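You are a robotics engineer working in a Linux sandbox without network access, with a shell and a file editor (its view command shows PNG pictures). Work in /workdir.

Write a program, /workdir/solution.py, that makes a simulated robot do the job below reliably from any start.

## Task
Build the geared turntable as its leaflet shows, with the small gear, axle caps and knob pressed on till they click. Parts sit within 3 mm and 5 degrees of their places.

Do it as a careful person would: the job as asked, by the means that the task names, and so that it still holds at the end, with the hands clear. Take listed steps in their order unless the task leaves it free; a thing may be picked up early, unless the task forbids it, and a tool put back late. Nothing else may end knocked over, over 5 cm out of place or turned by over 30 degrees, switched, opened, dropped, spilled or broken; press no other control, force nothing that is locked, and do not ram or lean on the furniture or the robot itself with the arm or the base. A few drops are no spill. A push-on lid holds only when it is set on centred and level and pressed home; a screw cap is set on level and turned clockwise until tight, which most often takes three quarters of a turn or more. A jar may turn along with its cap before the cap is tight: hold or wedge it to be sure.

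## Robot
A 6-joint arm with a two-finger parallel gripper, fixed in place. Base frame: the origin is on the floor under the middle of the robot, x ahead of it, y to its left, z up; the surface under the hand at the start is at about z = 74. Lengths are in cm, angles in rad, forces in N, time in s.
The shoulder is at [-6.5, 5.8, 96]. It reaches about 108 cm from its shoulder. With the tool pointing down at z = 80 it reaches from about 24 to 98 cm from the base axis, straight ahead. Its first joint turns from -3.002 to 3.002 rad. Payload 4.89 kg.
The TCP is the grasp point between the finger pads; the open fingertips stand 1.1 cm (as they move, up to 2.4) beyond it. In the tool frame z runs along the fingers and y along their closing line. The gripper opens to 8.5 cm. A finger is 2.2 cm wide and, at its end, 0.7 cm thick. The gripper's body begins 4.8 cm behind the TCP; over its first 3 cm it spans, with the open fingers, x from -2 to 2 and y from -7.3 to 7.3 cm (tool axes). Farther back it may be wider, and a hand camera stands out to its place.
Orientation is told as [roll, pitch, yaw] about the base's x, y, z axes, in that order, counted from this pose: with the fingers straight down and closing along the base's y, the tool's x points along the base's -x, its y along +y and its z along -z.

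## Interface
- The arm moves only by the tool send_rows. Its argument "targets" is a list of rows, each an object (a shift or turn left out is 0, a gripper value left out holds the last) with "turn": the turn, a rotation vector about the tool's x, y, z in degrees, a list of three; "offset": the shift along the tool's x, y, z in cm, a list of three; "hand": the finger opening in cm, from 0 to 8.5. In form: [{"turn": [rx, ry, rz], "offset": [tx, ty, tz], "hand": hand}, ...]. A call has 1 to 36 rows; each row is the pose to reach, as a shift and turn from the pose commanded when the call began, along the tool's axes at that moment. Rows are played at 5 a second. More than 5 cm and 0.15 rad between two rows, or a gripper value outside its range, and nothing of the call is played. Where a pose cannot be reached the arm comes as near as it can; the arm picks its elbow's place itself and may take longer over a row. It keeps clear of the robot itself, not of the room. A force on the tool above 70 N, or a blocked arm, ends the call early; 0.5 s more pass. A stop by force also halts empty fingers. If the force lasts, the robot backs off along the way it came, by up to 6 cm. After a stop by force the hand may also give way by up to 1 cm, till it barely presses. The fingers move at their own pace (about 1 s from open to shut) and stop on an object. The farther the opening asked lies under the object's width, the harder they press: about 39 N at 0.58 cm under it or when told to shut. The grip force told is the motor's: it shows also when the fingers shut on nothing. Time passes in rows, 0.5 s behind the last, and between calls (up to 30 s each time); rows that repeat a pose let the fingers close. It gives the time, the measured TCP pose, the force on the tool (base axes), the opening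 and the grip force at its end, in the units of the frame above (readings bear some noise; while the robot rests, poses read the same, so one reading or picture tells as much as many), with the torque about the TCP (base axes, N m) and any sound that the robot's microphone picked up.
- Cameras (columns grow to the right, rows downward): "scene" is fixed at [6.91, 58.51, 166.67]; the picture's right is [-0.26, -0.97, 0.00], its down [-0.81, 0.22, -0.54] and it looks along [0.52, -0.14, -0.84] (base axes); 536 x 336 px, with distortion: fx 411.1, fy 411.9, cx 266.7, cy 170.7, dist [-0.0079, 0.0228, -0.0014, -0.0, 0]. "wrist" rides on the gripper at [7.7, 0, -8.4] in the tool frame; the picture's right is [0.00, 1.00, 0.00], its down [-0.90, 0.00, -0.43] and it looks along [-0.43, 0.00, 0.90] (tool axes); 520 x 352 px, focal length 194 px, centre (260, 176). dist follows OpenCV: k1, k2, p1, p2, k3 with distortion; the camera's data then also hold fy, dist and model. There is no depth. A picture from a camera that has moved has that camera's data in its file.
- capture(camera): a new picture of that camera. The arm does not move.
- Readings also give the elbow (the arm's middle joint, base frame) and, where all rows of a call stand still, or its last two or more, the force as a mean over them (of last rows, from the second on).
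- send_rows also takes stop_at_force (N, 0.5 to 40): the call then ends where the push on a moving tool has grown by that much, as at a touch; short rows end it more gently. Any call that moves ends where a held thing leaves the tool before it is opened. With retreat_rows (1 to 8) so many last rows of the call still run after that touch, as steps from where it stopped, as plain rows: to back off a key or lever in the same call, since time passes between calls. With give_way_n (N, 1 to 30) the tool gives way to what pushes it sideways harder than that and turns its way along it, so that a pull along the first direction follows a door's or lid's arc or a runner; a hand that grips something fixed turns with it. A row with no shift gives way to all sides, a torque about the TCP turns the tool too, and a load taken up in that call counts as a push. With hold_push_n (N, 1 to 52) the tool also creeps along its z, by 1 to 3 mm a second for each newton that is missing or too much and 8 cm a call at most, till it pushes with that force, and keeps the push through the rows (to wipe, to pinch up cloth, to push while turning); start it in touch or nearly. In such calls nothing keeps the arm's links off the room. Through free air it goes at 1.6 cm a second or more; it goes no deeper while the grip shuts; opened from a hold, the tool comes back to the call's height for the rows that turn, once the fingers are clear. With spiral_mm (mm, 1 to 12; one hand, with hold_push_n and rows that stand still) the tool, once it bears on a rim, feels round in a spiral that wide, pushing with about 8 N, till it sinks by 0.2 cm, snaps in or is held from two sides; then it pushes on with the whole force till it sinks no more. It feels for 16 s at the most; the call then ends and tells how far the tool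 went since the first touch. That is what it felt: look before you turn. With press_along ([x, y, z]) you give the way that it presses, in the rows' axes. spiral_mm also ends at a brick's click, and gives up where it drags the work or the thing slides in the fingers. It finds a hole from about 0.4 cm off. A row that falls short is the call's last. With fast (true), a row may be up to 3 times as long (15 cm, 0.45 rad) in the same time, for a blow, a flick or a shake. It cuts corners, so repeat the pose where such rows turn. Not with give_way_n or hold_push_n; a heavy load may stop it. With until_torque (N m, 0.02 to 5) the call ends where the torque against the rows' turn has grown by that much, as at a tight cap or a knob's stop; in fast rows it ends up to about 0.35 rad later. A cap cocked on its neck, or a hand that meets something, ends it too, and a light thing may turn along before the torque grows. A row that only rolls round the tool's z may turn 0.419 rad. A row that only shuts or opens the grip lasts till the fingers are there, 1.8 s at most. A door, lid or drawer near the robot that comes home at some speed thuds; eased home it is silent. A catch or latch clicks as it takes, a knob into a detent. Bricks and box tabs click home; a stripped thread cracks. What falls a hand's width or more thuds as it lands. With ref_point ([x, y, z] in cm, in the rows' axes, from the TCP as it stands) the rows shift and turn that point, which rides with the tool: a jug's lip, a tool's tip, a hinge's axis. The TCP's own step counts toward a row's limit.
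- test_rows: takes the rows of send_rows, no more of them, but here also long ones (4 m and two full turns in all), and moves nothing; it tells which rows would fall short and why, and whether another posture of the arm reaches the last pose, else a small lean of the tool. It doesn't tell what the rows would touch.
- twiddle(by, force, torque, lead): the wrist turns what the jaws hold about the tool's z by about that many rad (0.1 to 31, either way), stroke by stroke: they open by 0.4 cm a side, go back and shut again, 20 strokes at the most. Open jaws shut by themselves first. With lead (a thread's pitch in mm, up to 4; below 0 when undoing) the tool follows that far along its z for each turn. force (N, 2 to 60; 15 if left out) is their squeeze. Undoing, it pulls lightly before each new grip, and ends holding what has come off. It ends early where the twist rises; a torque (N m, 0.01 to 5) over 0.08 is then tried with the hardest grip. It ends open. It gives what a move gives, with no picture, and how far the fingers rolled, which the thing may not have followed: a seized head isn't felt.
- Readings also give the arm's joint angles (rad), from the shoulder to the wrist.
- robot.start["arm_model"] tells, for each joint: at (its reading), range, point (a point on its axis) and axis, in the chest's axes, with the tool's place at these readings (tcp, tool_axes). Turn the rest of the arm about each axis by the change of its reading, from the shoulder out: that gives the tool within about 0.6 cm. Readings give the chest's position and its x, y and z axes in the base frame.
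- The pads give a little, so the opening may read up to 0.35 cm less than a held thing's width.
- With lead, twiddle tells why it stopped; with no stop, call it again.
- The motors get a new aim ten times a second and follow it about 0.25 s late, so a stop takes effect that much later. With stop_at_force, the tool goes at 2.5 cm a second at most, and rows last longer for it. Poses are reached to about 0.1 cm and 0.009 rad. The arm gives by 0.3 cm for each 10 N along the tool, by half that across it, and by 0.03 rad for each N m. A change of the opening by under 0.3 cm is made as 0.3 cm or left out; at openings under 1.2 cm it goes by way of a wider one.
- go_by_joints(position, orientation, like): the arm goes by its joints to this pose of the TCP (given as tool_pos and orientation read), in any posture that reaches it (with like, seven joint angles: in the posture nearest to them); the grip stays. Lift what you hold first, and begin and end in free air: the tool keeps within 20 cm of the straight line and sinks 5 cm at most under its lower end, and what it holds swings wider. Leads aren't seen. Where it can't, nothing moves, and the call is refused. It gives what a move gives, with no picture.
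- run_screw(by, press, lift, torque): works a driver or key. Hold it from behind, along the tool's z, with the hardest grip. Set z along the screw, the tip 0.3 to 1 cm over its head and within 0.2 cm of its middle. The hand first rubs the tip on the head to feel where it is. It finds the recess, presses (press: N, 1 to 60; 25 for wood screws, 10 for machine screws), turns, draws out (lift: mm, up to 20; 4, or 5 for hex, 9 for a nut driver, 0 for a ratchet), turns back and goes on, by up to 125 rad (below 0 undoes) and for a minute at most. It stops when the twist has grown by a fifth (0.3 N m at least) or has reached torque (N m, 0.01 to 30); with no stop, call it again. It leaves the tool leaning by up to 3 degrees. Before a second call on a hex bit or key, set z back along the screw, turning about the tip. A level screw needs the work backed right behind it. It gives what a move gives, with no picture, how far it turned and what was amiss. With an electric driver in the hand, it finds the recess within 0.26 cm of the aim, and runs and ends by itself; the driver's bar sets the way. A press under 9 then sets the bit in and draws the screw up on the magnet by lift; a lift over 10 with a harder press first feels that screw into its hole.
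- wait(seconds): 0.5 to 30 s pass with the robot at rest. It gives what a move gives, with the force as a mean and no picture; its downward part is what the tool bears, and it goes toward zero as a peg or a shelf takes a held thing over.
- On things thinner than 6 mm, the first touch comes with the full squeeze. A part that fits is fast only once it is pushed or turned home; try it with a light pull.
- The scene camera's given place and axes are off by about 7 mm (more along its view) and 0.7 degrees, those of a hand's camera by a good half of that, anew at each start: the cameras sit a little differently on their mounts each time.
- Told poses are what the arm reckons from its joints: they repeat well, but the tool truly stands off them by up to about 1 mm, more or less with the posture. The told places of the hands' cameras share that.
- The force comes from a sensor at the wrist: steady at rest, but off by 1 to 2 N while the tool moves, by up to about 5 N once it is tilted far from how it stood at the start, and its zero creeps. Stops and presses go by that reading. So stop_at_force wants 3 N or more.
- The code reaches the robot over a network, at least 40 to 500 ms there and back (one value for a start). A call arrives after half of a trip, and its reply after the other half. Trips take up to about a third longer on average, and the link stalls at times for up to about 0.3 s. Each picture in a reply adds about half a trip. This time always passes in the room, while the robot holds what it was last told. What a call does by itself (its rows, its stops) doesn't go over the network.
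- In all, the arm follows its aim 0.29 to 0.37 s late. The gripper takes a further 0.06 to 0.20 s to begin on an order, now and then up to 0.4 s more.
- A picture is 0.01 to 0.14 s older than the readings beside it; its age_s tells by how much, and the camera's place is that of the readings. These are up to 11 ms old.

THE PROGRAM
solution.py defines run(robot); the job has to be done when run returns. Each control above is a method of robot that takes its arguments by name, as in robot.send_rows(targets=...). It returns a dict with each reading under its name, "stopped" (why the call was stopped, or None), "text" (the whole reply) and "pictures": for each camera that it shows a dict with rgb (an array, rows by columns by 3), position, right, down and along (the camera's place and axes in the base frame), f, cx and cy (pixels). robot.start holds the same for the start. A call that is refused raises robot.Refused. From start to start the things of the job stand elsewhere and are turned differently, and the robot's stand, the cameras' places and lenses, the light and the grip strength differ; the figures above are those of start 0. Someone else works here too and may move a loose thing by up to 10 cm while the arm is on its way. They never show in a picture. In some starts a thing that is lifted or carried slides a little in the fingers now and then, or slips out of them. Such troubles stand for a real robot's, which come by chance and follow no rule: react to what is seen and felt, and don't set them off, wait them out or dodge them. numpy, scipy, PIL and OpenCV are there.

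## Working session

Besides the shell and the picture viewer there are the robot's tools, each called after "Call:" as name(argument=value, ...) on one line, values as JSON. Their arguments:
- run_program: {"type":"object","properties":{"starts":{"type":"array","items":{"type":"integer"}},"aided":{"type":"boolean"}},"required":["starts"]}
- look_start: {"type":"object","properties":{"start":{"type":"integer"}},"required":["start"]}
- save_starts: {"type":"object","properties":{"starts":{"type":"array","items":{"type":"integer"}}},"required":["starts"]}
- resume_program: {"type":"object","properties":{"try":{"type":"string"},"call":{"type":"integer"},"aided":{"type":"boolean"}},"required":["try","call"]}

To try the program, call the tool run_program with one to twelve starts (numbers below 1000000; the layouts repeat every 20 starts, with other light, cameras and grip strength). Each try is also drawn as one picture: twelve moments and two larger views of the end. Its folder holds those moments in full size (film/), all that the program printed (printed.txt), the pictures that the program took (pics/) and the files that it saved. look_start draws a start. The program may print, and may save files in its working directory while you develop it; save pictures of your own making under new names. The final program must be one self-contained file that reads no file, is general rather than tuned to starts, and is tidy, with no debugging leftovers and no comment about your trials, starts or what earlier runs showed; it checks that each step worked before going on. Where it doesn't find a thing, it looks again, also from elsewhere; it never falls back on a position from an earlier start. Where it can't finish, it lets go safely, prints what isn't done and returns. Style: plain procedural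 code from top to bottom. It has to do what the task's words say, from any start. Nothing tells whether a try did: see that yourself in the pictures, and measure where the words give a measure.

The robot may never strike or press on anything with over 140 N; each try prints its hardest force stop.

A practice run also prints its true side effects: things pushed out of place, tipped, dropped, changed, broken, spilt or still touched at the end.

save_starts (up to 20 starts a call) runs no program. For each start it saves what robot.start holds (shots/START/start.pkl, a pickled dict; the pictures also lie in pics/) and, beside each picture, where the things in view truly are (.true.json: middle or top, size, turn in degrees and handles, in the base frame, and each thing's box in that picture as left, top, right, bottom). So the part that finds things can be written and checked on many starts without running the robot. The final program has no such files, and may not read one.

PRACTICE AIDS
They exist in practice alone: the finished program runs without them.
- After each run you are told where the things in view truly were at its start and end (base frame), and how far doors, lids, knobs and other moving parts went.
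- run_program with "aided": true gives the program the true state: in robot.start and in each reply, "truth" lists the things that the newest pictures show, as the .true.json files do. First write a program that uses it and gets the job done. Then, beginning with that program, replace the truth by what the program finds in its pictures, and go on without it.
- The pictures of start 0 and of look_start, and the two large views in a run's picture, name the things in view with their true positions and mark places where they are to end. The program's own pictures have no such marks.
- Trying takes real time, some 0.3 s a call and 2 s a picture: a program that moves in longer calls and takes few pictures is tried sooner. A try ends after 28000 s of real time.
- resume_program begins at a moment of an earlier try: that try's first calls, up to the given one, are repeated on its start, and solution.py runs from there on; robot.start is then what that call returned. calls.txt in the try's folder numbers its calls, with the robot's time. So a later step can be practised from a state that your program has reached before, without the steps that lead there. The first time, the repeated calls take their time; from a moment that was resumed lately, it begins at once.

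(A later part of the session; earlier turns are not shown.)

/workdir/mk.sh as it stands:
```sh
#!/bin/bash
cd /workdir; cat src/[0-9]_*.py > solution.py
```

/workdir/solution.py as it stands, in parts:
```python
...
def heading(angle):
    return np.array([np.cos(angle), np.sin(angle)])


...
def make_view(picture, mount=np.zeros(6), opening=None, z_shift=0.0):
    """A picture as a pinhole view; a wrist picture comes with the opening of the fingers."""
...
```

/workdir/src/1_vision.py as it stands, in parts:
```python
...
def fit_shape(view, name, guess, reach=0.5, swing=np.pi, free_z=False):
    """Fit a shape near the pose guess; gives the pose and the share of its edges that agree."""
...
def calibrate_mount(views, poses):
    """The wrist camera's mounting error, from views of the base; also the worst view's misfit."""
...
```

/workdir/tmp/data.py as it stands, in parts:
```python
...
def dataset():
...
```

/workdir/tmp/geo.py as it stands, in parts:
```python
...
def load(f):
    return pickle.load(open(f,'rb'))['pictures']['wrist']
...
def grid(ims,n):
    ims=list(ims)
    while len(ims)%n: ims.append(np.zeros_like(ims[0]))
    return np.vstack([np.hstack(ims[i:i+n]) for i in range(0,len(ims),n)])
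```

```bash
cd /workdir; cat src/0_head.py src/1_vision.py
```

```text
"""Build the geared turntable in the order of its leaflet.

Knob and battery, small gear, three bearings, three planet gears, three axle caps, ring gear,
platter, rocket. Lengths are in cm, angles in rad, forces in N.
"""
from types import SimpleNamespace

import cv2
import numpy as np
from scipy.optimize import least_squares
from scipy.spatial.transform import Rotation

# ---------------------------------------------------------------------------------------------
# The kit. Places on the base count from the middle of its printed circle, x toward the battery.
# ---------------------------------------------------------------------------------------------
TABLE = 74.0
DECK = TABLE + 3.6
BASE_CORNERS = np.array([[-8.0, -8.0], [15.0, -8.0], [15.0, 8.0], [-8.0, 8.0]])
BAY = np.array([11.8, 3.4])
KNOB_SHAFT = np.array([11.8, -4.6])
AXLE_ANGLES = np.radians([0, 120, 240])
AXLES = 3.75 * np.stack([np.cos(AXLE_ANGLES), np.sin(AXLE_ANGLES)], 1)
SUN_TEETH, PLANET_TEETH, RING_TEETH = 12, 18, 48

# Outer radius and height of each kind of part.
SIZE = {'knob': (1.2, 1.8), 'battery': (2.1, 4.0), 'sun': (1.7, 2.1), 'bearing': (1.1, 0.7),
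        'planet': (2.45, 1.1), 'cap': (0.8, 1.0), 'ring': (7.2, 3.0), 'platter': (7.5, 2.6),
        'rocket': (1.5, 8.5)}

# ---------------------------------------------------------------------------------------------
# The hand.
# ---------------------------------------------------------------------------------------------
OPEN = 8.5
CAMERA = np.array([7.7, 0.0, -8.4])
TOOL_DOWN = np.diag([-1.0, 1.0, -1.0])


def tip_length(opening):
    """How far the fingertips stand beyond the TCP."""
    return float(np.interp(opening, [0, 2, 3, 4, 5, 6, 7, 8.5],
                           [2.43, 2.43, 2.38, 2.28, 2.11, 1.92, 1.65, 1.1]))


def wrap(angle, period=2 * np.pi):
    return (angle + period / 2) % period - period / 2


def heading(angle):
    return np.array([np.cos(angle), np.sin(angle)])


def turned(points, yaw):
    """Points (2-D or 3-D) turned about the vertical."""
    out = np.array(points, float)
    c, s = np.cos(yaw), np.sin(yaw)
    out[..., :2] = out[..., :2] @ np.array([[c, s], [-s, c]])
    return out


# ---------------------------------------------------------------------------------------------
# Cameras.
# ---------------------------------------------------------------------------------------------
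def make_view(picture, mount=np.zeros(6), opening=None, z_shift=0.0):
    """A picture as a pinhole view; a wrist picture comes with the opening of the fingers."""
    u, _, v = np.linalg.svd(np.stack([picture['right'], picture['down'], picture['along']], 1))
    focal = np.array([picture['f'], picture.get('fy', picture['f'])])
    centre = np.array([picture['cx'], picture['cy']]) - 0.5
    rgb = np.asarray(picture['rgb'], np.float32)
    if picture.get('dist') is not None:
        lens = np.array([[focal[0], 0, centre[0]], [0, focal[1], centre[1]], [0, 0, 1]])
        rgb = cv2.undistort(rgb, lens, np.array(picture['dist'], float))
    view = SimpleNamespace(rgb=rgb, focal=focal, centre=centre, told_axes=u @ v,
                           told_origin=np.array(picture['position']) - [0, 0, z_shift],
                           free=np.ones(rgb.shape[:2], np.uint8))
    mount_camera(view, mount)
    if opening is not None:
        mask_hand(view, mount, opening)
    return view


def mount_camera(view, mount):
    """Correct the told camera pose by a shift and a turn in the camera's own axes."""
    view.origin = view.told_origin + view.told_axes @ mount[:3]
    view.axes = view.told_axes @ Rotation.from_rotvec(mount[3:6]).as_matrix()


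def mask_hand(view, mount, opening):
    """Mark the pixels that the gripper covers."""
    in_tool = SimpleNamespace(focal=view.focal, centre=view.centre, told_origin=CAMERA,
                              told_axes=np.array([[0, -0.903, -0.43], [1, 0, 0], [0, -0.43, 0.903]]))
    mount_camera(in_tool, mount)
    gap, tip = opening / 2, tip_length(opening)
    sections = [[(1.15, gap, gap + 0.9, tip + 0.1), (1.15, gap, gap + 1.6, tip - 1.9),
                 (1.15, gap, gap + 1.6, tip - 4.0)],
                [(1.9, gap + 0.3, gap + 3.2, tip - 4.0), (2.0, 0.6, 7.3, -7.5)],
                [(2.2, 0.0, 4.0, -5.4), (3.8, 0.0, 4.0, -8.0)]]
    for side in (-1, 1):
        for solid in sections:
            corners = [(x, side * y, z) for half, near, far, z in solid
                       for x in (-half, half) for y in (near, far)]
            paint(view.free, project(in_tool, np.array(corners)), 0)


def paint(image, pixels, value):
    """Fill the convex hull of some pixels."""
    hull = cv2.convexHull(np.round(np.clip(pixels, -5000, 5000)).astype(np.int32))
    cv2.fillConvexPoly(image, hull, value)


def project(view, points):
    local = (points - view.origin) @ view.axes
    return local[..., :2] / np.maximum(local[..., 2:], 0.5) * view.focal + view.centre


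def sample(image, pixels, how=cv2.INTER_LINEAR):
    """Values of an image at an array of pixels; zero outside it."""
    flat = pixels.reshape(-1, pixels.shape[-2], 2).astype(np.float32)
    values = cv2.remap(image, flat, None, how)
    return values.reshape(pixels.shape[:-1] + image.shape[2:])


def in_sight(view, points):
    inner = cv2.erode(view.free, np.ones((3, 3), np.uint8), borderValue=0)
    return sample(inner, project(view, np.atleast_2d(points)), cv2.INTER_NEAREST) > 0


# ---------------------------------------------------------------------------------------------
# Shapes: edge points with their outward normals, and a mix of colours ("ink") that is stronger
# on the inner side of each edge.
# ---------------------------------------------------------------------------------------------
LIGHT = np.array([1, 1, 1]) / 3
DARK = -LIGHT
ORANGE = np.array([1.0, -0.5, -0.15])
YELLOW = np.array([0.5, 0.5, -0.75])
RED = np.array([0.8, -0.8, 0.0])
GREEN = np.array([-0.6, 1.0, -0.2])
BLUE = np.array([-0.5, 0.0, 0.7])
NOT_WOOD = np.array([-0.7, 0.0, 0.45])


def outline(points, normals, z, ink, side=0):
    """Edge points; side 1 keeps those that face the camera, -1 those that face away."""
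    count = len(points)
    return np.column_stack([points, np.full(count, z), normals, np.tile(ink, (count, 1)),
                            np.full(count, side)])


def circle(radius, z, ink, count=36, side=0):
    normals = heading(np.arange(count) * 2 * np.pi / count).T
    return outline(radius * normals, normals, z, ink, side)


def polygon(corners, z, ink, spacing, side=0):
    pieces = []
    for a, b in zip(corners, np.roll(corners, -1, 0)):
        length = np.linalg.norm(b - a)
        steps = np.arange(spacing, length - spacing / 2, spacing)[:, None] / length
        normal = np.array([b[1] - a[1], a[0] - b[0]]) / length
        pieces.append(outline(a + steps * (b - a), np.tile(normal, (len(steps), 1)), z, ink, side))
    return np.vstack(pieces)


def square(width):
    return np.array([[-1, -1], [1, -1], [1, 1], [-1, 1]]) * width / 2


def toothed(teeth, root, tip, z, ink):
    """The top edge of a spur gear that has a tooth on its x axis."""
    gap = heading(np.pi / teeth)
    points, normals = [(tip - 0.02, 0), root * gap], [(1, 0), gap]
    for depth, half, slope in ((0.12, 0.125, 0.45), (0.24, 0.17, 0.25), (0.36, 0.19, 0.05)):
        for sign in (-1, 1):
            points.append((tip - depth, sign * half))
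            normals.append((np.sin(slope), sign * np.cos(slope)))
    angles = np.arange(teeth) * 2 * np.pi / teeth
    return np.vstack([outline(turned(points, a), turned(normals, a), z, ink) for a in angles])


def shape(outlines, period=None, hub=None):
    """period: the turn after which it looks the same; hub: radius and height of a boss on it."""
    return SimpleNamespace(edges=np.vstack(outlines), period=period, hub=hub)


BASE_RIM = [polygon(BASE_CORNERS, 0, NOT_WOOD, 0.5, side=-1),
            polygon(BASE_CORNERS, TABLE - DECK, DARK, 1.0, side=1)]
SHAPES = {
    'base': shape(BASE_RIM + [circle(7.5, 0, LIGHT, 90), circle(7.15, 0, DARK, 90)], 2 * np.pi),
    'covered base': shape(BASE_RIM, 2 * np.pi),
    'knob': shape([circle(1.19, 1.74, DARK, side=-1), circle(1.02, 1.8, LIGHT),
                   circle(1.19, 0.03, DARK, side=1)]),
    'battery': shape([polygon(square(3.0), 4.0, GREEN, 0.3, side=-1),
                      polygon(square(2.4), 4.0, -GREEN, 0.2),
                      polygon(square(3.0), 0.0, GREEN, 0.3, side=1)], np.pi / 2),
    'sun': shape([toothed(SUN_TEETH, 1.17, 1.7, 1.15, YELLOW), circle(0.9, 2.1, YELLOW, 48)],
                 2 * np.pi / SUN_TEETH, hub=(0.95, 2.1)),
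    'bearing': shape([circle(0.87, 0.7, DARK), circle(0.6, 0.7, LIGHT, 28),
                      circle(0.4, 0.7, DARK, 16)]),
    'planet': shape([toothed(PLANET_TEETH, 1.93, 2.45, 1.1, ORANGE), circle(0.45, 1.1, -ORANGE, 24)],
                    2 * np.pi / PLANET_TEETH),
    'cap': shape([circle(0.79, 0.96, RED, side=-1), circle(0.79, 0.02, RED, side=1)]),
    'ring': shape([circle(7.2, 2.92, BLUE, 120, side=-1), circle(7.2, 0.03, BLUE, 120, side=1),
                   circle(6.45, 2.95, -BLUE, 120, side=-1)]),
    'platter': shape([circle(7.07, 1.1, DARK, 120), circle(2.63, 1.1, LIGHT, 48)], hub=(2.25, 2.6)),
    'rocket': shape([circle(1.5, 0.03, DARK, 48, side=1), circle(1.06, 6.3, RED, 48, side=1),
                     circle(0.93, 6.8, RED, 24, side=-1)]),
}


def posed_edges(view, model, pose):
    """The edges of a shape at pose (x, y, z, yaw) that the view shows, with normals in pixels."""
    local = turned(model.edges[:, :3], pose[3])
    normals = turned(model.edges[:, 3:5], pose[3])
    points = local + pose[:3]
    to_camera = view.origin - points
    facing = np.sum(normals * to_camera[:, :2], 1)
    keep = (model.edges[:, 8] * facing >= 0) & in_sight(view, points)
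    if model.hub:
        rise = (model.hub[1] - local[:, 2]) / to_camera[:, 2]
        for share in (0.3, 0.65, 1.0):
            passing = local[:, :2] + (share * rise)[:, None] * to_camera[:, :2]
            keep &= (rise <= 0) | (np.linalg.norm(passing, axis=1) > model.hub[0])
    tangents = np.column_stack([-normals[:, 1], normals[:, 0], np.zeros(len(normals))])
    along = project(view, points + 0.01 * tangents) - project(view, points)
    along /= np.linalg.norm(along, axis=1, keepdims=True) + 1e-9
    across = np.column_stack([-along[:, 1], along[:, 0]])
    return SimpleNamespace(local=model.edges[keep, :3], points=points[keep], across=across[keep],
                           ink=model.edges[keep, 5:8].astype(np.float32))


def contrast(view, pixels, edges, half=0.8, how=cv2.INTER_LINEAR):
    step = half * edges.across
    change = sample(view.rgb, pixels - step, how) - sample(view.rgb, pixels + step, how)
    return np.sum(change * edges.ink, -1)


def trace_edges(view, model, pose):
    """Find each edge of a posed shape in the picture, within two pixels."""
    edges = posed_edges(view, model, pose)
    edges.found, edges.clear = project(view, edges.points), np.zeros(len(edges.points), bool)
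    if len(edges.points):
        steps = np.arange(-2, 2.01, 0.125)
        pixels = edges.found + steps[:, None, None] * edges.across
        profile = contrast(view, pixels, edges, 0.7, cv2.INTER_CUBIC)
        peak = profile.argmax(0)
        edges.found = edges.found + steps[peak, None] * edges.across
        edges.clear = (peak > 0) & (peak < len(steps) - 1) & (profile.max(0) > 4)
    return edges


def misfit(view, edges, pose):
    """Distances in pixels between the posed edges and where they were found."""
    pixels = project(view, turned(edges.local, pose[3]) + pose[:3])
    return np.sum((pixels - edges.found) * edges.across, 1)


def fit_shape(view, name, guess, reach=0.5, swing=np.pi, free_z=False):
    """Fit a shape near the pose guess; gives the pose and the share of its edges that agree."""
    model, guess = SHAPES[name], np.array(guess, float)
    pixel = np.linalg.norm(guess[:3] - view.origin) / view.focal[0]
    step = max(0.8 * pixel, reach / 20)
    ticks = step * np.arange(-np.ceil(reach / step), np.ceil(reach / step) + 1)
    shifts = np.array([(x, y, 0) for x in ticks for y in ticks])
    turns = [0.0]
    if model.period:
        span = min(swing, model.period / 2)
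        radius = np.linalg.norm(model.edges[:, :2], axis=1).max()
        turns = np.linspace(-span, span, 2 * int(span * radius / step / 1.5) + 1)
    best, pose = -np.inf, guess
    for turn in turns:
        edges = posed_edges(view, model, guess + [0, 0, 0, turn])
        if len(edges.points) < 0.15 * len(model.edges):
            continue
        pixels = project(view, edges.points + shifts[:, None])
        scores = np.tanh(contrast(view, pixels, edges, max(0.8, 0.6 * step / pixel)) / 25).mean(1)
        if scores.max() > best:
            best, pose = scores.max(), guess + np.append(shifts[scores.argmax()], turn)
    free = np.array([1, 1, free_z, model.period is not None], float)
    quality = 0.0
    for _ in range(3):
        edges = trace_edges(view, model, pose)
        if edges.clear.sum() < 0.1 * len(model.edges):
            return pose, 0.0

        def residuals(x):
            gaps = misfit(view, edges, pose + x[:4] * free) + x[4]
            return np.concatenate([gaps[edges.clear], 0.01 * x[:4], [1.5 * x[4]]])

        x = least_squares(residuals, np.zeros(5), loss='cauchy', f_scale=0.3).x
        pose = pose + x[:4] * free
        quality = np.mean(edges.clear & (np.abs(misfit(view, edges, pose) + x[4]) < 0.55))
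    return pose, float(quality)


def ring_phase(view, pose):
    """The direction of one of the ring's teeth."""
    angles = np.arange(RING_TEETH * 12) * 2 * np.pi / (RING_TEETH * 12)
    radii = np.array([5.95, 6.05, 6.15])
    flat = pose[:2] + radii[:, None, None] * heading(angles).T
    points = np.dstack([flat, np.full(flat.shape[:2], pose[2] + 1.15)])
    blue = (sample(view.rgb, project(view, points), cv2.INTER_CUBIC) @ BLUE).mean(0)
    waves = ((blue - np.convolve(np.tile(blue, 3), np.ones(12) / 12, 'same')[len(blue):-len(blue)])
             * np.exp(1j * RING_TEETH * angles)).reshape(RING_TEETH, 12).sum(1)
    shown = in_sight(view, points[1]).reshape(RING_TEETH, 12).all(1)
    shown &= np.roll(shown, 1) & np.roll(shown, -1)
    total = np.sum((waves / (np.abs(waves) + 10))[shown])
    return float(np.angle(total) / RING_TEETH)


def calibrate_mount(views, poses):
    """The wrist camera's mounting error, from views of the base; also the worst view's misfit."""
    x = np.concatenate([np.zeros(6), poses[-1][[0, 1, 3]], [0.0]])
    for _ in range(2):
        traces = [trace_edges(v, SHAPES['base'], p) for v, p in zip(views, poses)]

        def gaps(x):
            for view in views:
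                mount_camera(view, x[:6])
            pose = np.array([x[6], x[7], DECK, x[8]])
            return [(misfit(v, e, pose) + x[9])[e.clear] for v, e in zip(views, traces)]

        x = least_squares(lambda x: np.concatenate(gaps(x)), x, loss='soft_l1', f_scale=0.3).x
        worst = max(np.median(np.abs(g)) for g in gaps(x))
        poses = [np.array([x[6], x[7], DECK, x[8]])] * len(views)
        if worst > 1.0:
            break
    return x[:6], poses[0], worst


# ---------------------------------------------------------------------------------------------
# Finding things anywhere in a picture, by their colours against the wood.
# ---------------------------------------------------------------------------------------------
CELL = 0.25
# For each kind: (colour, inner radius, outer radius, height, share of that annulus that has it).
PATTERNS = {
    'ring': [('blue', 6.4, 7.2, 2.4, 0.7), ('not blue', 0, 4.5, 1.0, 0.9), ('wood', 8.5, 10, 1.5, 0.4)],
    'platter': [('dark', 4.0, 6.7, 1.1, 0.8), ('pale', 1.6, 2.3, 2.2, 0.6), ('wood', 8, 9.5, 0.8, 0.5)],
    'rocket': [('red', 0, 0.7, 7.1, 0.8), ('plain', 0, 0.8, 4.6, 0.7), ('dark', 0, 1.4, 0.4, 0.35),
               ('wood', 2.6, 3.6, 0.5, 0.45)],
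    'battery': [('green', 0, 1.9, 2.6, 0.4), ('not wood', 0, 1.5, 2.2, 0.9), ('wood', 3.4, 4.4, 2.0, 0.45)],
    'planet': [('red', 0.7, 2.0, 0.9, 0.85), ('wood', 3.0, 4.0, 0.6, 0.55)],
    'sun': [('yellow', 0, 1.5, 1.0, 0.7), ('wood', 2.4, 3.4, 1.0, 0.55)],
    'cap': [('red', 0, 0.7, 0.5, 0.8), ('wood', 1.5, 2.3, 0.5, 0.65)],
    'metal': [('grey', 0, 1.0, 0.7, 0.75), ('wood', 2.0, 2.8, 0.7, 0.7)],
}


def colour_maps(view):
    """Sort the pixels by their colour relative to the wood around them."""
    logs = np.log(view.rgb.clip(0, 255) + 6)
    tone = np.dstack([logs[..., 0] - logs[..., 1], logs[..., 1] - logs[..., 2], logs[..., 1]])
    a, b, light = tone.transpose(2, 0, 1)
    wood = (a > 0.0) & (a < 0.32) & (b > 0.13) & (b < 0.6) & (light > 4.3) & (view.free > 0)
    usual = np.median(tone[wood], 0) if wood.sum() > 500 else np.array([0.11, 0.22, 5.1])
    local = usual
    for _ in range(3):
        a, b, light = (tone - local).transpose(2, 0, 1)
        wood = (np.abs(a) < 0.09) & (b > -0.09) & (b < 0.2) & (light > -0.75) & (view.free > 0)
        weight = cv2.blur(wood.astype(np.float32), (41, 41))[..., None]
        local = (cv2.blur(tone * wood[..., None], (41, 41)) + 0.02 * usual) / (weight + 0.02)
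    a, b, light = (tone - usual).transpose(2, 0, 1)
    maps = {'red': a > 0.24, 'yellow': (b > 0.3) & (np.abs(a) < 0.24) & (light > -1.2),
            'green': (a < -0.3) & (b > -0.1), 'blue': (b < -0.48) & (a < -0.1)}
    plain = ~(maps['red'] | maps['yellow'] | maps['green'] | maps['blue'])
    maps.update({'wood': wood, 'not wood': ~wood, 'not blue': ~maps['blue'], 'plain': plain,
                 'grey': plain & ~wood, 'dark': (light < -0.45) & ~wood & ~maps['blue'],
                 'pale': plain & (light > -0.4)})
    return {name: (mask & (view.free > 0)).astype(np.float32) for name, mask in maps.items()}


def table_grid(view, cell):
    """Points of the table plane within the arm's range, around where the camera looks."""
    height = view.origin[2] - TABLE
    middle = view.origin[:2] + view.axes[:2, 2] * height / max(-view.axes[2, 2], 0.3)
    low = np.maximum(middle - 1.8 * height, [-40, -112])
    high = np.minimum(middle + 1.8 * height, [112, 112])
    x, y = np.meshgrid(np.arange(low[0], high[0], cell), np.arange(low[1], high[1], cell))
    return np.dstack([x, y, np.full(x.shape, TABLE)])


def cylinder_points(xy, radius, bottom, top):
    rim = xy + radius * heading(np.linspace(0, 2 * np.pi, 24)).T
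    return np.vstack([np.column_stack([rim, np.full(24, z)]) for z in (bottom, top)])


def base_points(base, margin=0.0):
    corners = BASE_CORNERS + margin * np.sign(BASE_CORNERS)
    corners = turned(corners, base[3]) + base[:2]
    return np.vstack([np.column_stack([corners, np.full(4, z)]) for z in (TABLE, DECK)])


def find_base(view, name='base'):
    """Search the whole picture for the base; gives its pose and the quality of the fit."""
    cell = 0.5
    grid = table_grid(view, cell) + [0, 0, 2.5]
    pixels = project(view, grid)
    maps = colour_maps(view)
    solid = sample(maps['not wood'] - maps['wood'], pixels)
    ticks = np.arange(-17, 17.1, cell)
    around = np.dstack(np.meshgrid(ticks, ticks))
    angles = np.arange(0, np.pi, np.pi / 24)
    scores = []
    for angle in angles:
        outside = (np.abs(turned(around, -angle)) - [11.5, 8]).max(2)
        inner, border = outside < 0, (outside > 1) & (outside < 3)
        scores.append(cv2.filter2D(solid, -1, inner / inner.sum() - border / border.sum()))
    score, which = np.max(scores, 0), np.argmax(scores, 0)
    best = (None, 0.0)
    for _ in range(3):
        peak = np.unravel_index(score.argmax(), score.shape)
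        if score[peak] < 0.8 or best[1] > 0.7:
            break
        for yaw in angles[which[peak]] + np.array([0, np.pi]):
            pose = np.array([*(grid[peak][:2] - 3.5 * heading(yaw)), DECK, yaw])
            pose, _ = fit_shape(view, name, pose, reach=2.5, swing=0.15)
            best = max(best, fit_shape(view, name, pose, swing=0.02), key=lambda fit: fit[1])
        score[np.linalg.norm(grid - grid[peak], axis=2) < 6] = 0
    return best


def find_things(view, base):
    """Loose parts on the table as (kind, xy, score); 'metal' is a bearing or the knob."""
    maps = colour_maps(view)
    unexplained = view.free.astype(np.float32)
    if base is not None:
        paint(unexplained, project(view, base_points(base, 0.3)), 0)
    grid = table_grid(view, CELL)
    to_camera = view.origin - grid
    usable = np.linalg.norm(to_camera[..., :2], axis=2) < 1.9 * to_camera[..., 2]
    found = []
    for kind, pattern in PATTERNS.items():
        score, total = np.where(usable, 2.0, 0.0), 0.0
        for colour, inner, outer, z, share in pattern:
            ticks = CELL * np.arange(-int(outer / CELL), int(outer / CELL) + 1)
            radius = np.hypot(*np.meshgrid(ticks, ticks))
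            kernel = ((radius >= inner) & (radius <= outer)).astype(np.float32)
            kernel /= kernel.sum()
            pixels = project(view, grid + [0, 0, z])
            shown = cv2.filter2D(sample(unexplained, pixels), -1, kernel)
            has = cv2.filter2D(sample(maps[colour] * unexplained, pixels), -1, kernel)
            has /= np.maximum(shown, 0.6 if colour == 'wood' or outer > 3 else 0.85)
            score, total = np.minimum(score, has / share), total + has
        total = np.where(score > 0.85, total, 0)
        for _ in range(8):
            peak = np.unravel_index(total.argmax(), total.shape)
            if total[peak] <= 0:
                break
            radius, height = SIZE.get(kind, SIZE['knob'])
            distance = np.linalg.norm(grid - grid[peak], axis=2)
            xy = grid[(distance < radius) & (total > 0.97 * total[peak])].mean(0)[:2]
            found.append((kind, xy, float(score[peak])))
            total[distance < 2 * radius] = 0
            paint(unexplained, project(view, cylinder_points(xy, radius + 0.2, TABLE, TABLE + height)), 0)
    return found
```

```bash
cd /workdir; cat tmp/lib1.py; cat tmp/t_find.py; cat tmp/data.py; cat tmp/geo.py; ls runs tmp; cat shots/0/pics/*scene*.true.json | head -c 2500
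```

```text
import numpy as np, cv2, pickle
from scipy.spatial.transform import Rotation as Rot
R0=np.diag([-1.,1,-1])
S={}
def ori(roll=0,pitch=0,yaw=0): return Rot.from_euler('xyz',[roll,pitch,yaw]).as_matrix()@R0
def note(r):
    S['p']=np.array(r['tool_pos'],float); S['R']=ori(*r['orientation']); S['last']=r; return r
def init(robot):
    S['r']=robot; note(robot.start)
def go(p=None,Q=None,hand=None,step=4.0,hold=0,**kw):
    p=S['p'] if p is None else np.array(p,float); Q=S['R'] if Q is None else Q
    d=S['R'].T@(p-S['p']); rv=Rot.from_matrix(S['R'].T@Q).as_rotvec()
    n=min(36-hold,max(1,int(np.ceil(max(np.linalg.norm(d)/step,np.linalg.norm(rv)/0.13)))))
    T=[{'offset':(d*min(i/n,1)).tolist(),'turn':np.degrees(rv*min(i/n,1)).tolist()} for i in range(1,n+1+hold)]
    if hand is not None:
        for t in T: t['hand']=hand
    return note(S['r'].send_rows(targets=T,**kw))
def brief(tag,r):
    skip=('t','tool_pos','orientation','force','wrist_torque','grip_width','grip_force','joint angles','elbow',"joints allow a turn about the tool's z of",'chest position','chest axes','truth','pictures','text')
    print(tag,r['t'],r['tool_pos'],r['orientation'],'F',r['force'],'T',r['wrist_torque'],'w',r['grip_width'],r['grip_force'],{k:v for k,v in r.items() if k not in skip and v})
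def snap(name,cam='wrist'):
    r=S['r'].capture(camera=cam)
    pickle.dump(r,open(f'{name}.pkl','wb'))
    return r
import sys,time; sys.path.insert(0,'/workdir')
from data import *
import solution as s
K={'planet gear':'planet','axle cap':'cap','small gear':'sun','platter':'platter','model rocket':'rocket','speed knob':'metal','axle bearing':'metal','battery':'battery','ring gear':'ring'}
from collections import Counter
tp=Counter();fp=Counter();fn=Counter();err={}; tb=tf=0
pat=sys.argv[1] if len(sys.argv)>1 else ''
for name,p,T,w in dataset():
    if pat not in name: continue
    v=s.make_view(p,opening=w)
    t0=time.time(); base,q=s.find_base(v); tb+=time.time()-t0
    b=[t for t in T if t['name']=='turntable base']; msg=''
    if b:
        y=np.radians(b[0]['yaw']); tb_=np.r_[np.array(b[0]['centre'][:2])-3.5*s.heading(y),s.DECK,y]
        if base is None or q<0.55 or np.linalg.norm(base[:2]-tb_[:2])>3 or abs(s.wrap(base[3]-y))>0.1:
            if s.in_sight(v,s.base_points(tb_)).sum()>=6 or q>0.5: msg+=f' BASE q={q:.2f} {None if base is None else (base-tb_).round(1)}'
            base=tb_
    else: base=None
    t0=time.time(); F=s.find_things(v,base); tf+=time.time()-t0
    used=set()
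    for k,xy,sc in F:
        d=[(np.linalg.norm(xy-t['centre'][:2]),i) for i,t in enumerate(T) if K.get(t['name'])==k]
        if d and min(d)[0]<(3.5 if w is None else 2): used.add(min(d)[1]); tp[k]+=1; err.setdefault((k,w is None),[]).append(min(d)[0])
        else: fp[k]+=1; msg+=f' FP:{k}{s.project(v,np.r_[xy,74.5]).round().astype(int)}{sc:.2f}'
    for i,t in enumerate(T):
        if t['name'] in K and i not in used and s.in_sight(v,s.cylinder_points(np.array(t['centre'][:2]),t['size'][0]/2+.5,74,t['foot_top_z'][1])).all() and np.linalg.norm(v.origin[:2]-t['centre'][:2])<1.6*(v.origin[2]-74):
            fn[K[t['name']]]+=1; msg+=f' miss:{K[t["name"]]}{s.project(v,np.array(t["centre"])).round().astype(int)}'
    if msg: print(name,msg)
print('tp',dict(tp),'\nfp',dict(fp),'\nfn',dict(fn),tb,tf); print({k:round(float(np.percentile(e,90)),2) for k,e in err.items()})
import sys,glob,json,pickle; sys.path.insert(0,'/workdir/tmp')
from geo import *
def dataset():
    out=[]
    for d in sorted(glob.glob('/workdir/shots/*'),key=lambda s:int(s.split('/')[-1])):
        s=pickle.load(open(d+'/start.pkl','rb'))
        for cam in ('scene','wrist'):
            out.append((f'{d.split("/")[-1]}{cam}',s['pictures'][cam],json.load(open(f'{d}/pics/000_{cam}.true.json'))['things'],8.5 if cam=='wrist' else None))
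    for d in sorted(glob.glob('/workdir/runs/007_start*')):
        for k in range(9):
            r=pickle.load(open(f'{d}/v{k}.pkl','rb'))
            out.append((f'{d.split("start")[-1]}v{k}',r['pictures']['wrist'],r['truth'],8.5 if k in(3,4,5,6) else 0.5))
    return out
import numpy as np, cv2, json, pickle
def ray(p,u,v):
    K=np.array([[p['f'],0,p['cx']],[0,p.get('fy',p['f']),p['cy']],[0,0,1.]])
    d=np.array(p.get('dist',[0]*5),float)
    x,y=cv2.undistortPoints(np.array([[[u,v]]],float),K,d)[0,0]
    return np.array(p['right'])*x+np.array(p['down'])*y+np.array(p['along'])
def hit(p,u,v,z):
    r=ray(p,u,v); o=np.array(p['position']); return o+r*(z-o[2])/r[2]
def proj(p,X):
    X=np.atleast_2d(X)-np.array(p['position'])
    c=np.stack([X@np.array(p[k]) for k in('right','down','along')],1)
    K=np.array([[p['f'],0,p['cx']],[0,p.get('fy',p['f']),p['cy']],[0,0,1.]])
    d=np.array(p.get('dist',[0]*5),float)
    return cv2.projectPoints(c,np.zeros(3),np.zeros(3),K,d)[0][:,0]
def load(f):
    return pickle.load(open(f,'rb'))['pictures']['wrist']
def crop(p,X,half,k,flip=True):
    u,v=proj(p,X)[0]
    M=np.array([[1/k,0,u-half],[0,1/k,v-half]])
    im=cv2.warpAffine(p['rgb'][:,:,::-1],M,(int(2*half*k),)*2,flags=cv2.INTER_CUBIC|cv2.WARP_INVERSE_MAP)
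    return im[::-1,::-1].copy() if flip else im
def grid(ims,n):
    ims=list(ims)
    while len(ims)%n: ims.append(np.zeros_like(ims[0]))
    return np.vstack([np.hstack(ims[i:i+n]) for i in range(0,len(ims),n)])
runs:
002_start1
003_start0
004_start0
005_start0
006_start0
007_start1
007_start11
007_start13
007_start17
007_start2
007_start3
007_start4
007_start7

tmp:
a.png
b.png
c0.npy
cal0.npy
cal1.py
cal2.py
cal3.py
col.py
data.py
geo.py
lib0.py
lib1.py
m0.png
m1.py
m12.png
m18.png
m2.py
m3.py
m6.png
t_find.py
{"time_s": 0.0, "things": [{"name": "turntable base", "centre": [62.7, 40.0, 76.8], "size": [23.0, 16.0, 5.6], "yaw": -42.0, "tilt": 0, "foot_top_z": [74.0, 79.6], "box": [227, 124, 322, 220]}, {"name": "battery", "centre": [50.8, 27.8, 76.0], "size": [3.0, 3.0, 4.0], "yaw": -162.0, "tilt": 0, "foot_top_z": [74.0, 78.0], "box": [326, 186, 345, 208]}, {"name": "axle bearing", "centre": [36.4, 58.2, 74.3], "size": [2.2, 2.2, 0.7], "yaw": -94.0, "tilt": 0, "foot_top_z": [74.0, 74.7], "box": [225, 280, 235, 291]}, {"name": "planet gear", "centre": [63.7, 69.5, 74.5], "size": [4.8, 4.9, 1.1], "yaw": -37.0, "tilt": 0, "foot_top_z": [74.0, 75.1], "box": [153, 185, 173, 204]}, {"name": "axle bearing", "centre": [55.6, 56.3, 74.3], "size": [2.2, 2.2, 0.7], "yaw": 27.0, "tilt": 0, "foot_top_z": [74.0, 74.7], "box": [216, 205, 225, 214]}, {"name": "planet gear", "centre": [45.0, 66.2, 74.5], "size": [4.8, 4.9, 1.1], "yaw": -72.0, "tilt": 0, "foot_top_z": [74.0, 75.1], "box": [177, 248, 198, 269]}, {"name": "axle bearing", "centre": [50.6, 75.1, 74.3], "size": [2.2, 2.2, 0.7], "yaw": -136.0, "tilt": 0, "foot_top_z": [74.0, 74.7], "box": [142, 241, 152, 251]}, {"name": "planet gear", "centre": [41.3, 43.2, 74.5], "size": [4.8, 4.9, 1.1], "yaw": 168.0, "tilt": 0, "foot_top_z":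 [74.0, 75.1], "box": [277, 238, 298, 260]}, {"name": "ring gear", "centre": [90.1, 11.0, 75.5], "size": [14.4, 14.4, 3.0], "yaw": -103.0, "tilt": 0, "foot_top_z": [74.0, 77.0], "box": [319, 56, 367, 97]}, {"name": "platter", "centre": [79.9, 48.7, 75.3], "size": [15.0, 15.0, 2.6], "yaw": -48.0, "tilt": 0, "foot_top_z": [74.0, 76.6], "box": [202, 107, 256, 151]}, {"name": "model rocket", "centre": [93.3, 39.5, 78.2], "size": [3.0, 3.0, 8.5], "yaw": -84.0, "tilt": 0, "foot_top_z": [74.0, 82.5], "box": [244, 69, 254, 93]}, {"name": "axle cap", "centre": [67.8, 63.2, 74.5], "size": [1.6, 1.6, 1.0], "yaw": -83.0, "tilt": 0, "foot_top_z": [74.0, 75.0], "box": [182, 171, 189, 179]}, {"name": "axle cap", "centre": [39.0, 35.7, 74.5], "size": [1.6, 1.6, 1.0], "yaw": -139.0, "tilt": 0, "foot_top_z": [74.0, 75.0], "box": [317, 246, 324, 254]}, {"name": "axle cap", "centre": [40.4, 62.1, 74.5], "size": [1.6, 1.6, 1.0], "yaw": -103.0, "tilt": 0, "foot_top_z": [74.0, 75.0], "box": [205, 269, 212, 277]}, {"name": "small gear", "centre": [30.6, 47.2, 75.0], "size": [3.4, 3.4, 2.1], "yaw": 75.0, "tilt": 0, "foot_top_z": [74.0, 76.1], "box": [276, 289, 291, 306]}, {"name": "speed knob", "centre": [62.5, 21.9, 74.9]
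```

View /workdir/start0/pics/000_scene.png

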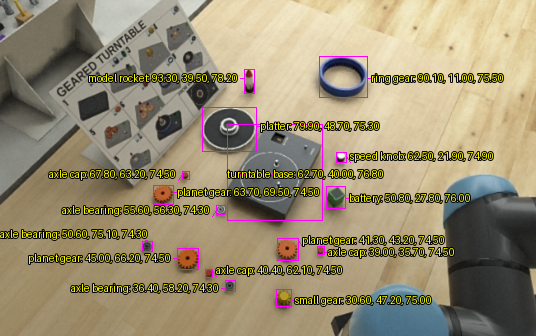

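```bash
cd /workdir; ls runs/005_start0 runs/005_start0/film; tail -30 runs/005_start0/printed.txt | cut -c1-330; cat runs/005_start0/calls.txt | tail -20 | cut -c1-200
```

```text
runs/005_start0:
calls.txt
film
film.png
hand0.pkl
hand1.pkl
hand2.pkl
hand3.pkl
hand4.pkl
hand5.pkl
hand6.pkl
hand7.pkl
hand8.5.pkl
k0.pkl
k1.pkl
k2.pkl
k3.pkl
k4.pkl
k5.pkl
k6.pkl
k7.pkl
pics
printed.txt
solution.py

runs/005_start0/film:
00_0s.png
01_12s.png
02_19s.png
03_34s.png
04_41s.png
05_56s.png
06_63s.png
07_78s.png
08_83s.png
09_94s.png
10_101s.png
11_107s.png
up 65.3 [26.02, 59.97, 77.9] [0.004, 0.0, 1.0] F [1.5, 0.5, -0.3] T [-0.07, 0.23, 0.01] w 1.03 0.0 {}
hand 66.7 [26.02, 59.98, 77.91] [0.004, 0.0, 1.0] F [1.6, 0.6, -0.3] T [-0.08, 0.25, 0.0] w 0.0 28.2 {'mean force': [1.56, 0.51, -0.29]}
touch 70.4 [25.95, 60.0, 76.41] [0.004, 0.0, 1.0] F [0.6, 0.5, 1.0] T [-0.05, 0.07, 0.01] w 0.0 28.2 {'stopped': "stopped in row 13: the force on the tool changed by as much as was asked; the commanded pose now lies on the row's line, as far along as the tool got", 'stopped in row 13': "the force on the tool changed by as much a
wait 71.6 [25.95, 60.0, 76.41] [0.004, 0.0, 1.0] F [0.5, 0.4, 0.7] T [-0.05, 0.08, 0.01] w 0.0 28.3 {'mean force': [0.63, 0.27, 0.85]}
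up 72.8 [25.91, 60.0, 77.91] [0.004, 0.0, 1.0] F [0.8, -0.3, -0.6] T [0.06, 0.11, -0.01] w 0.0 28.5 {}
down 80.7 [62.55, 21.97, 77.01] [0.002, 0.005, 0.841] F [0.5, 0.0, 0.3] T [-0.01, 0.09, 0.02] w 5.08 0.1 {}
grip 83.4 [62.54, 21.98, 76.99] [0.002, 0.005, 0.841] F [0.6, 0.0, 0.5] T [0.01, 0.09, 0.02] w 2.4 33.9 {'mean force': [0.52, -0.02, 0.39]}
over 87.0 [65.72, 30.9, 83.47] [-0.004, 0.0, 0.845] F [0.4, -0.6, -0.3] T [0.11, 0.03, 0.02] w 2.4 34.1 {}
over 88.5 [65.75, 30.97, 82.46] [0.005, 0.003, 0.845] F [0.6, 0.3, 0.6] T [-0.04, 0.09, -0.01] w 2.4 33.4 {}
touch 91.9 [65.81, 31.03, 81.85] [0.005, 0.003, 0.845] F [1.8, 1.0, 0.6] T [-0.03, 0.12, 0.02] w 2.4 33.3 {'stopped': "stopped in row 11: the force on the tool changed by as much as was asked; the commanded pose now lies on the row's line, as far along as the tool got", 'stopped in row 11': "the force on the tool changed by as m
wait 93.5 [65.79, 30.98, 81.9] [0.007, 0.001, 0.845] F [1.4, 2.7, 1.5] T [0.02, 0.09, 0.02] w 2.4 33.6 {'mean force': [1.52, 2.05, 0.95]}
push 95.9 [65.84, 31.01, 81.84] [0.007, -0.001, 0.845] F [0.0, 3.2, 8.8] T [0.1, 0.19, 0.01] w 2.4 33.4 {'mean force': [-0.03, 2.88, 8.28]}
push 98.2 [65.84, 31.01, 81.83] [0.009, -0.002, 0.846] F [-3.3, 2.6, 19.5] T [0.07, 0.23, 0.03] w 2.4 33.6 {'mean force': [-2.78, 2.49, 18.3]}
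push 100.6 [65.84, 31.06, 80.51] [0.005, -0.002, 0.845] F [-5.2, 2.4, 27.5] T [-0.04, 0.23, 0.01] w 2.4 34.3 {'mean force': [-3.63, 2.38, 20.8], 'heard': 'snap'}
push 103.0 [65.88, 31.08, 80.03] [0.002, -0.001, 0.845] F [-5.8, 4.6, 39.8] T [-0.84, -0.21, 0.03] w 2.4 33.3 {'mean force': [-5.24, 2.5, 34.79], 'heard': 'pop'}
t: 103.0
tool_pos: [65.88, 31.08, 80.03]
orientation: [0.002, -0.001, 0.845]
force: [-5.8, 4.6, 39.8]
mean force: [-5.24, 2.5, 34.79]
wrist_torque: [-0.84, -0.21, 0.03]
grip_width: 2.4
grip_force: 33.3
joint angles: [0.278, 0.665, 0.0, 1.606, 2.271, 1.569, -0.567]
elbow: [30.98, 7.9, 129.4]
joints allow a turn about the tool's z of: [3.491, -2.443]
chest position: [-0.1, 0.01, 96.01]
chest axes: [[1.0, 0.0, 0.0012], [0.0, 1.0, 0.0002], [-0.0012, -0.0002, 1.0]]
heard: pop
open 105.7 [65.89, 31.09, 80.02] [0.0, 0.002, 0.844] F [0.6, -0.8, -0.3] T [0.11, 0.08, 0.0] w 4.99 0.0 {'mean force': [0.45, -0.7, -0.13], 'heard': 'snap'}
53 80.7 s send_rows
54 83.4 s send_rows
55 83.6 s capture
56 85.1 s send_rows
57 85.3 s capture
58 87.0 s send_rows
59 87.2 s capture
60 88.5 s send_rows
61 88.8 s capture
62 91.9 s send_rows
63 92.2 s capture
64 93.5 s wait
65 95.9 s send_rows
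66 98.2 s send_rows
67 100.6 s send_rows
68 103.0 s send_rows
69 103.2 s capture
70 105.7 s send_rows
71 106.8 s send_rows
72 107.1 s capture
```

View /workdir/runs/005_start0/film/09_94s.png

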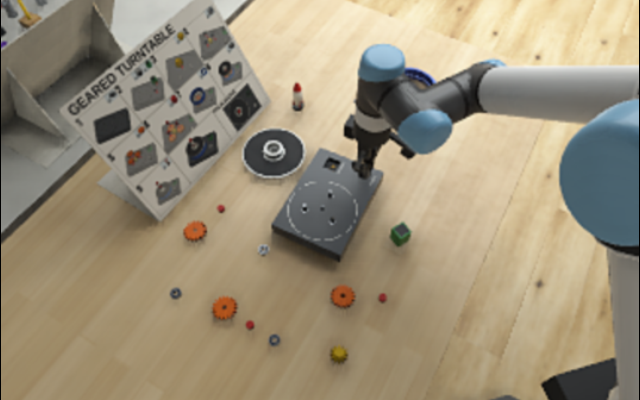

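```bash
cd /workdir
cat > tmp/t_mask.py <<'E'
import sys; sys.path.insert(0,'/workdir')
from geo import *
import solution as s
m=np.load('/workdir/tmp/c0.npy')[:6]
ims=[]
for w in (8.5,5,2,0):
    p=load(f'/workdir/runs/005_start0/hand{w}.pkl')
    v=s.make_view(p,m,w)
    im=p['rgb'][:,:,::-1].copy()
    c,_=cv2.findContours(1-v.free,cv2.RETR_LIST,cv2.CHAIN_APPROX_NONE)
    cv2.drawContours(im,c,-1,(0,255,0),1)
    ims.append(im[120:])
cv2.imwrite('/workdir/tmp/a.png',grid(ims,2))
E
cd tmp; python t_mask.py && echo ok
```

```text
ok
```

View /workdir/tmp/a.png

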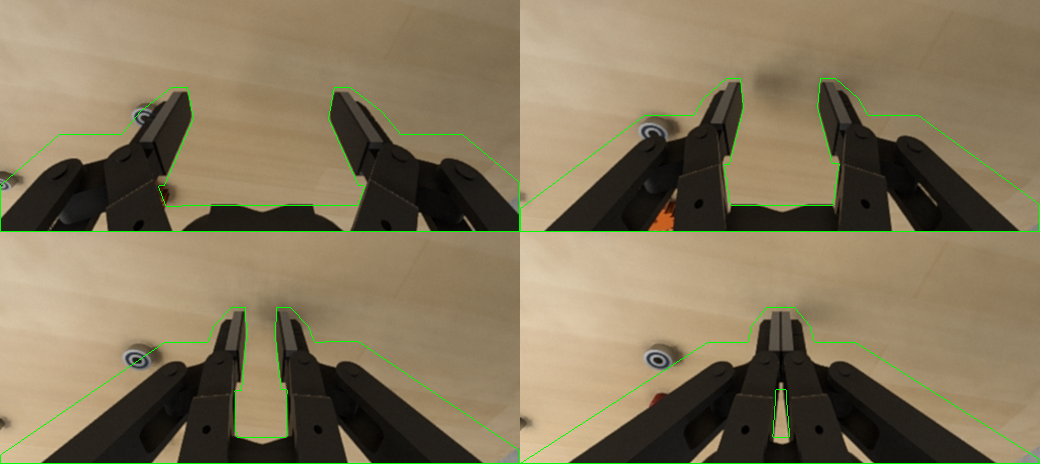

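```bash
cd /workdir; python - <<'E'
import re
s=open('src/1_vision.py').read()
s=s.replace("def make_view(picture, mount=np.zeros(6), opening=None, z_shift=0.0):","def make_view(picture, mount=np.zeros(6), opening=None):")
s=s.replace("np.array(picture['position']) - [0, 0, z_shift],","np.array(picture['position'], float),")
open('src/1_vision.py','w').write(s)
E
./mk.sh; cat > tmp/t_cal.py <<'E'
import sys,time; sys.path.insert(0,'/workdir')
from data import *
import solution as s
np.set_printoptions(precision=3,suppress=True,linewidth=200)
K={'planet gear':'planet','axle cap':'cap','small gear':'sun','platter':'platter','model rocket':'rocket','speed knob':'knob','axle bearing':'bearing','battery':'battery','ring gear':'ring'}
D={n:(p,T,w) for n,p,T,w in dataset()}
M={}
for st in (1,2,3,4,7,11,13,17):
    V=[];P=[];qs=[]
    for k in range(9):
        p,T,w=D[f'{st}v{k}']; v=s.make_view(p,opening=w)
        b=[t for t in T if t['name']=='turntable base'][0]; y=np.radians(b['yaw']); g=np.r_[np.array(b['centre'][:2])-3.5*s.heading(y),s.DECK,y]
        f,q=s.fit_shape(v,'base',g,reach=1.2,swing=.05,free_z=True); f,q=s.fit_shape(v,'base',f,reach=.3,swing=.01,free_z=True); V.append(v);P.append(f);qs.append(q)
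    print(st,np.array(qs))
    for ks in (range(9),(3,4,5,6),(0,3,5,8)):
        t0=time.time(); m,b,worst=s.calibrate_mount([V[k] for k in ks],[P[k] for k in ks]); print('  ',m*[1,1,1,100,100,100],b-g,round(worst,2),round(time.time()-t0,1))
        M.setdefault(st,m)
pickle.dump(M,open('/workdir/tmp/mounts.pkl','wb'))
E
cd tmp; python t_cal.py; grep -n "go(\|snap" ../runs/007_start1/solution.py | tail -12; python - <<'E'
import json,numpy as np
for n in range(20):
    T=json.load(open(f'/workdir/shots/{n}/pics/000_scene.true.json'))['things']
    b=[t for t in T if t['name']=='turntable base'][0]; L=[t for t in T if 'leaflet' in t['name']]
    c=np.array(b['centre'][:2])-[6,0]
    P=[t for t in T if t['size'][0]<16 and abs(t['foot_top_z'][0]-74)<.2]
    gaps=[np.linalg.norm(np.array(a['centre'][:2])-q['centre'][:2])-a['size'][0]/2-q['size'][0]/2 for a in P for q in P if a is not q]
    d=[np.linalg.norm(np.array(a['centre'][:2])-[6,0]) for a in P]
    print(n,len(P),'base d %.0f az %.0f yaw %.0f'%(np.linalg.norm(c),np.degrees(np.arctan2(c[1],c[0])),b['yaw']),'leaflet',[round(float(np.linalg.norm(np.array(l['centre'][:2])-b['centre'][:2]))) for l in L],'gap %.1f d %.0f..%.0f'%(min(gaps),min(d),max(d)),'spread %.0f'%max(np.linalg.norm(np.array(a['centre'][:2])-b['centre'][:2]) for a in P))
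E
```

```text
1 [0.828 0.812 0.804 0.486 0.517 0.482 0.546 0.85  0.845]
   [ 0.319 -0.18  -0.014  0.026  0.713 -1.001] [-0.011 -0.083  0.     0.005] 0.66 0.1
   [ 0.455 -0.244  0.012  0.943  1.801 -1.153] [-0.004 -0.104  0.    -0.001] 0.45 0.1
   [ 1.553 -0.827 -0.02  -1.593 -3.941  3.659] [-0.096 -0.161  0.    -0.048] 0.67 0.1
2 [0.907 0.776 0.777 0.469 0.549 0.451 0.524 0.842 0.858]
   [ 0.557  0.232  0.015 -0.41   0.029 -0.416] [-0.02  -0.122  0.    -0.012] 0.69 0.1
   [ 0.976  0.478  0.157 -0.506 -0.19  -0.238] [-0.031 -0.122  0.    -0.014] 0.61 0.1
   [ 1.356  1.277  0.301  1.576 -2.766  6.344] [-0.099  0.078  0.    -0.076] 0.87 0.1
3 [0.931 0.819 0.927 0.36  0.522 0.    0.405 0.94  0.09 ]
   [-0.19   0.319 -0.743  0.923 -0.114  0.09 ] [ 0.175  0.035  0.    -0.014] 1.05 0.1
   [ 0.145  1.275 -0.845  5.686 -2.729  1.034] [ 0.091  0.036  0.    -0.04 ] 1.33 0.1
   [-1.798  0.995 -2.274  2.813 -0.539 19.967] [-0.132  0.081  0.    -0.192] 1.96 0.1
4 [0.831 0.881 0.855 0.712 0.656 0.749 0.672 0.889 0.876]
   [-0.152  0.197  0.044  0.531  0.68  -0.638] [ 0.109 -0.005  0.     0.008] 0.48 0.1
   [-0.169  0.219  0.056  0.668  0.786 -0.685] [ 0.112 -0.008  0.     0.009] 0.47 0.0
   [-0.074  0.226  0.039  0.603  0.711 -1.847] [ 0.119 -0.019  0.     0.02 ] 0.36 0.0
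7 [0.946 0.897 0.927 0.516 0.561 0.526 0.426 0.975 0.991]
   [ 0.252 -0.257 -0.417 -0.584 -0.132 -0.522] [-0.108 -0.087  0.     0.006] 0.58 0.1
   [ 0.3   -0.257 -0.497 -0.418 -0.041 -1.547] [-0.094 -0.093  0.     0.017] 0.4 0.1
   [ 0.619 -0.53  -1.006 -1.635  0.105 -6.033] [-0.056 -0.123  0.     0.061] 0.45 0.0
11 [0.883 0.834 0.912 0.129 0.36  0.419 0.347 0.979 0.913]
   [ 0.287  0.213 -0.644 -0.554  0.072 -1.371] [0.11  0.048 0.    0.004] 1.5 0.1
   [ 0.105  0.042 -0.966 -2.704  1.943 -1.445] [ 0.183 -0.106  0.     0.004] 1.49 0.0
   [ 0.161  1.174 -0.838  2.065 -3.195 12.883] [-0.057 -0.007  0.    -0.137] 1.01 0.0
13 [0.964 0.861 0.907 0.516 0.365 0.595 0.14  0.848 0.865]
   [  1.951   4.783   2.541  14.579  -4.059 -20.447] [ 3.517 -0.309  0.     0.159] 34.65 0.1
   [  2.281   3.578   2.951  13.282  -1.702 -30.299] [ 0.534 -1.055  0.     0.101] 31.71 0.1
   [ 10.48   -0.637   5.446   9.118 -23.136 -80.195] [ 7.108 -2.211  0.     0.343] 6.7 0.1
17 [0.864 0.884 0.904 0.375 0.377 0.694 0.677 0.958 0.92 ]
   [-0.211  0.111  0.441 -0.123 -0.008 -0.302] [-0.076  0.064  0.    -0.004] 0.55 0.1
   [-0.652  0.122  0.514 -0.534  2.086 -2.697] [-0.162 -0.054  0.     0.022] 1.04 0.0
   [-1.016  0.25   0.463  0.037  2.141 -0.158] [-0.062 -0.032  0.    -0.   ] 0.81 0.1
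10:def go(p=None,Q=None,hand=None,step=4.0,hold=0,**kw):
21:def snap(name,cam='wrist'):
30:    go([*S['p'][:2],104]); go([*C,104],ori(0,0,az)); k=0
32:        Q=ori(0,0,az+dy); r=go(np.r_[C,z]-Q[:,0]*back,Q,hand=0.5 if z>90 else 8.5); snap(f'v{k}'); k+=1
0 15 base d 69 az 35 yaw -42 leaflet [] gap 3.0 d 49..96 spread 40
1 15 base d 62 az 25 yaw 101 leaflet [] gap 2.2 d 42..96 spread 51
2 15 base d 62 az 1 yaw -91 leaflet [] gap 3.7 d 46..87 spread 44
3 14 base d 53 az 43 yaw -129 leaflet [] gap 3.0 d 38..92 spread 50
4 15 base d 60 az 27 yaw -91 leaflet [] gap 3.1 d 47..96 spread 43
5 14 base d 66 az 6 yaw -90 leaflet [] gap 4.8 d 54..92 spread 45
6 15 base d 59 az 17 yaw 143 leaflet [] gap 4.6 d 37..82 spread 48
7 15 base d 62 az 49 yaw -49 leaflet [] gap 4.4 d 51..89 spread 45
8 15 base d 64 az 23 yaw -44 leaflet [] gap 3.2 d 36..92 spread 48
9 15 base d 62 az 29 yaw -48 leaflet [] gap 5.0 d 44..95 spread 42
10 15 base d 63 az 29 yaw -48 leaflet [] gap 2.5 d 38..94 spread 47
11 15 base d 61 az 22 yaw -136 leaflet [] gap 2.3 d 51..88 spread 50
12 14 base d 55 az 14 yaw 105 leaflet [] gap 2.8 d 50..90 spread 50
13 15 base d 54 az -8 yaw 148 leaflet [] gap 3.4 d 53..91 spread 45
14 15 base d 55 az 31 yaw -42 leaflet [] gap 3.5 d 35..87 spread 47
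15 15 base d 62 az 39 yaw -43 leaflet [] gap 3.5 d 44..93 spread 48
16 15 base d 58 az 36 yaw -45 leaflet [] gap 3.4 d 36..90 spread 43
17 14 base d 56 az -64 yaw -21 leaflet [] gap 2.9 d 56..88 spread 53
18 15 base d 51 az 10 yaw -82 leaflet [] gap 3.1 d 44..86 spread 57
19 15 base d 56 az 25 yaw 52 leaflet [] gap 3.7 d 39..94 spread 53
```

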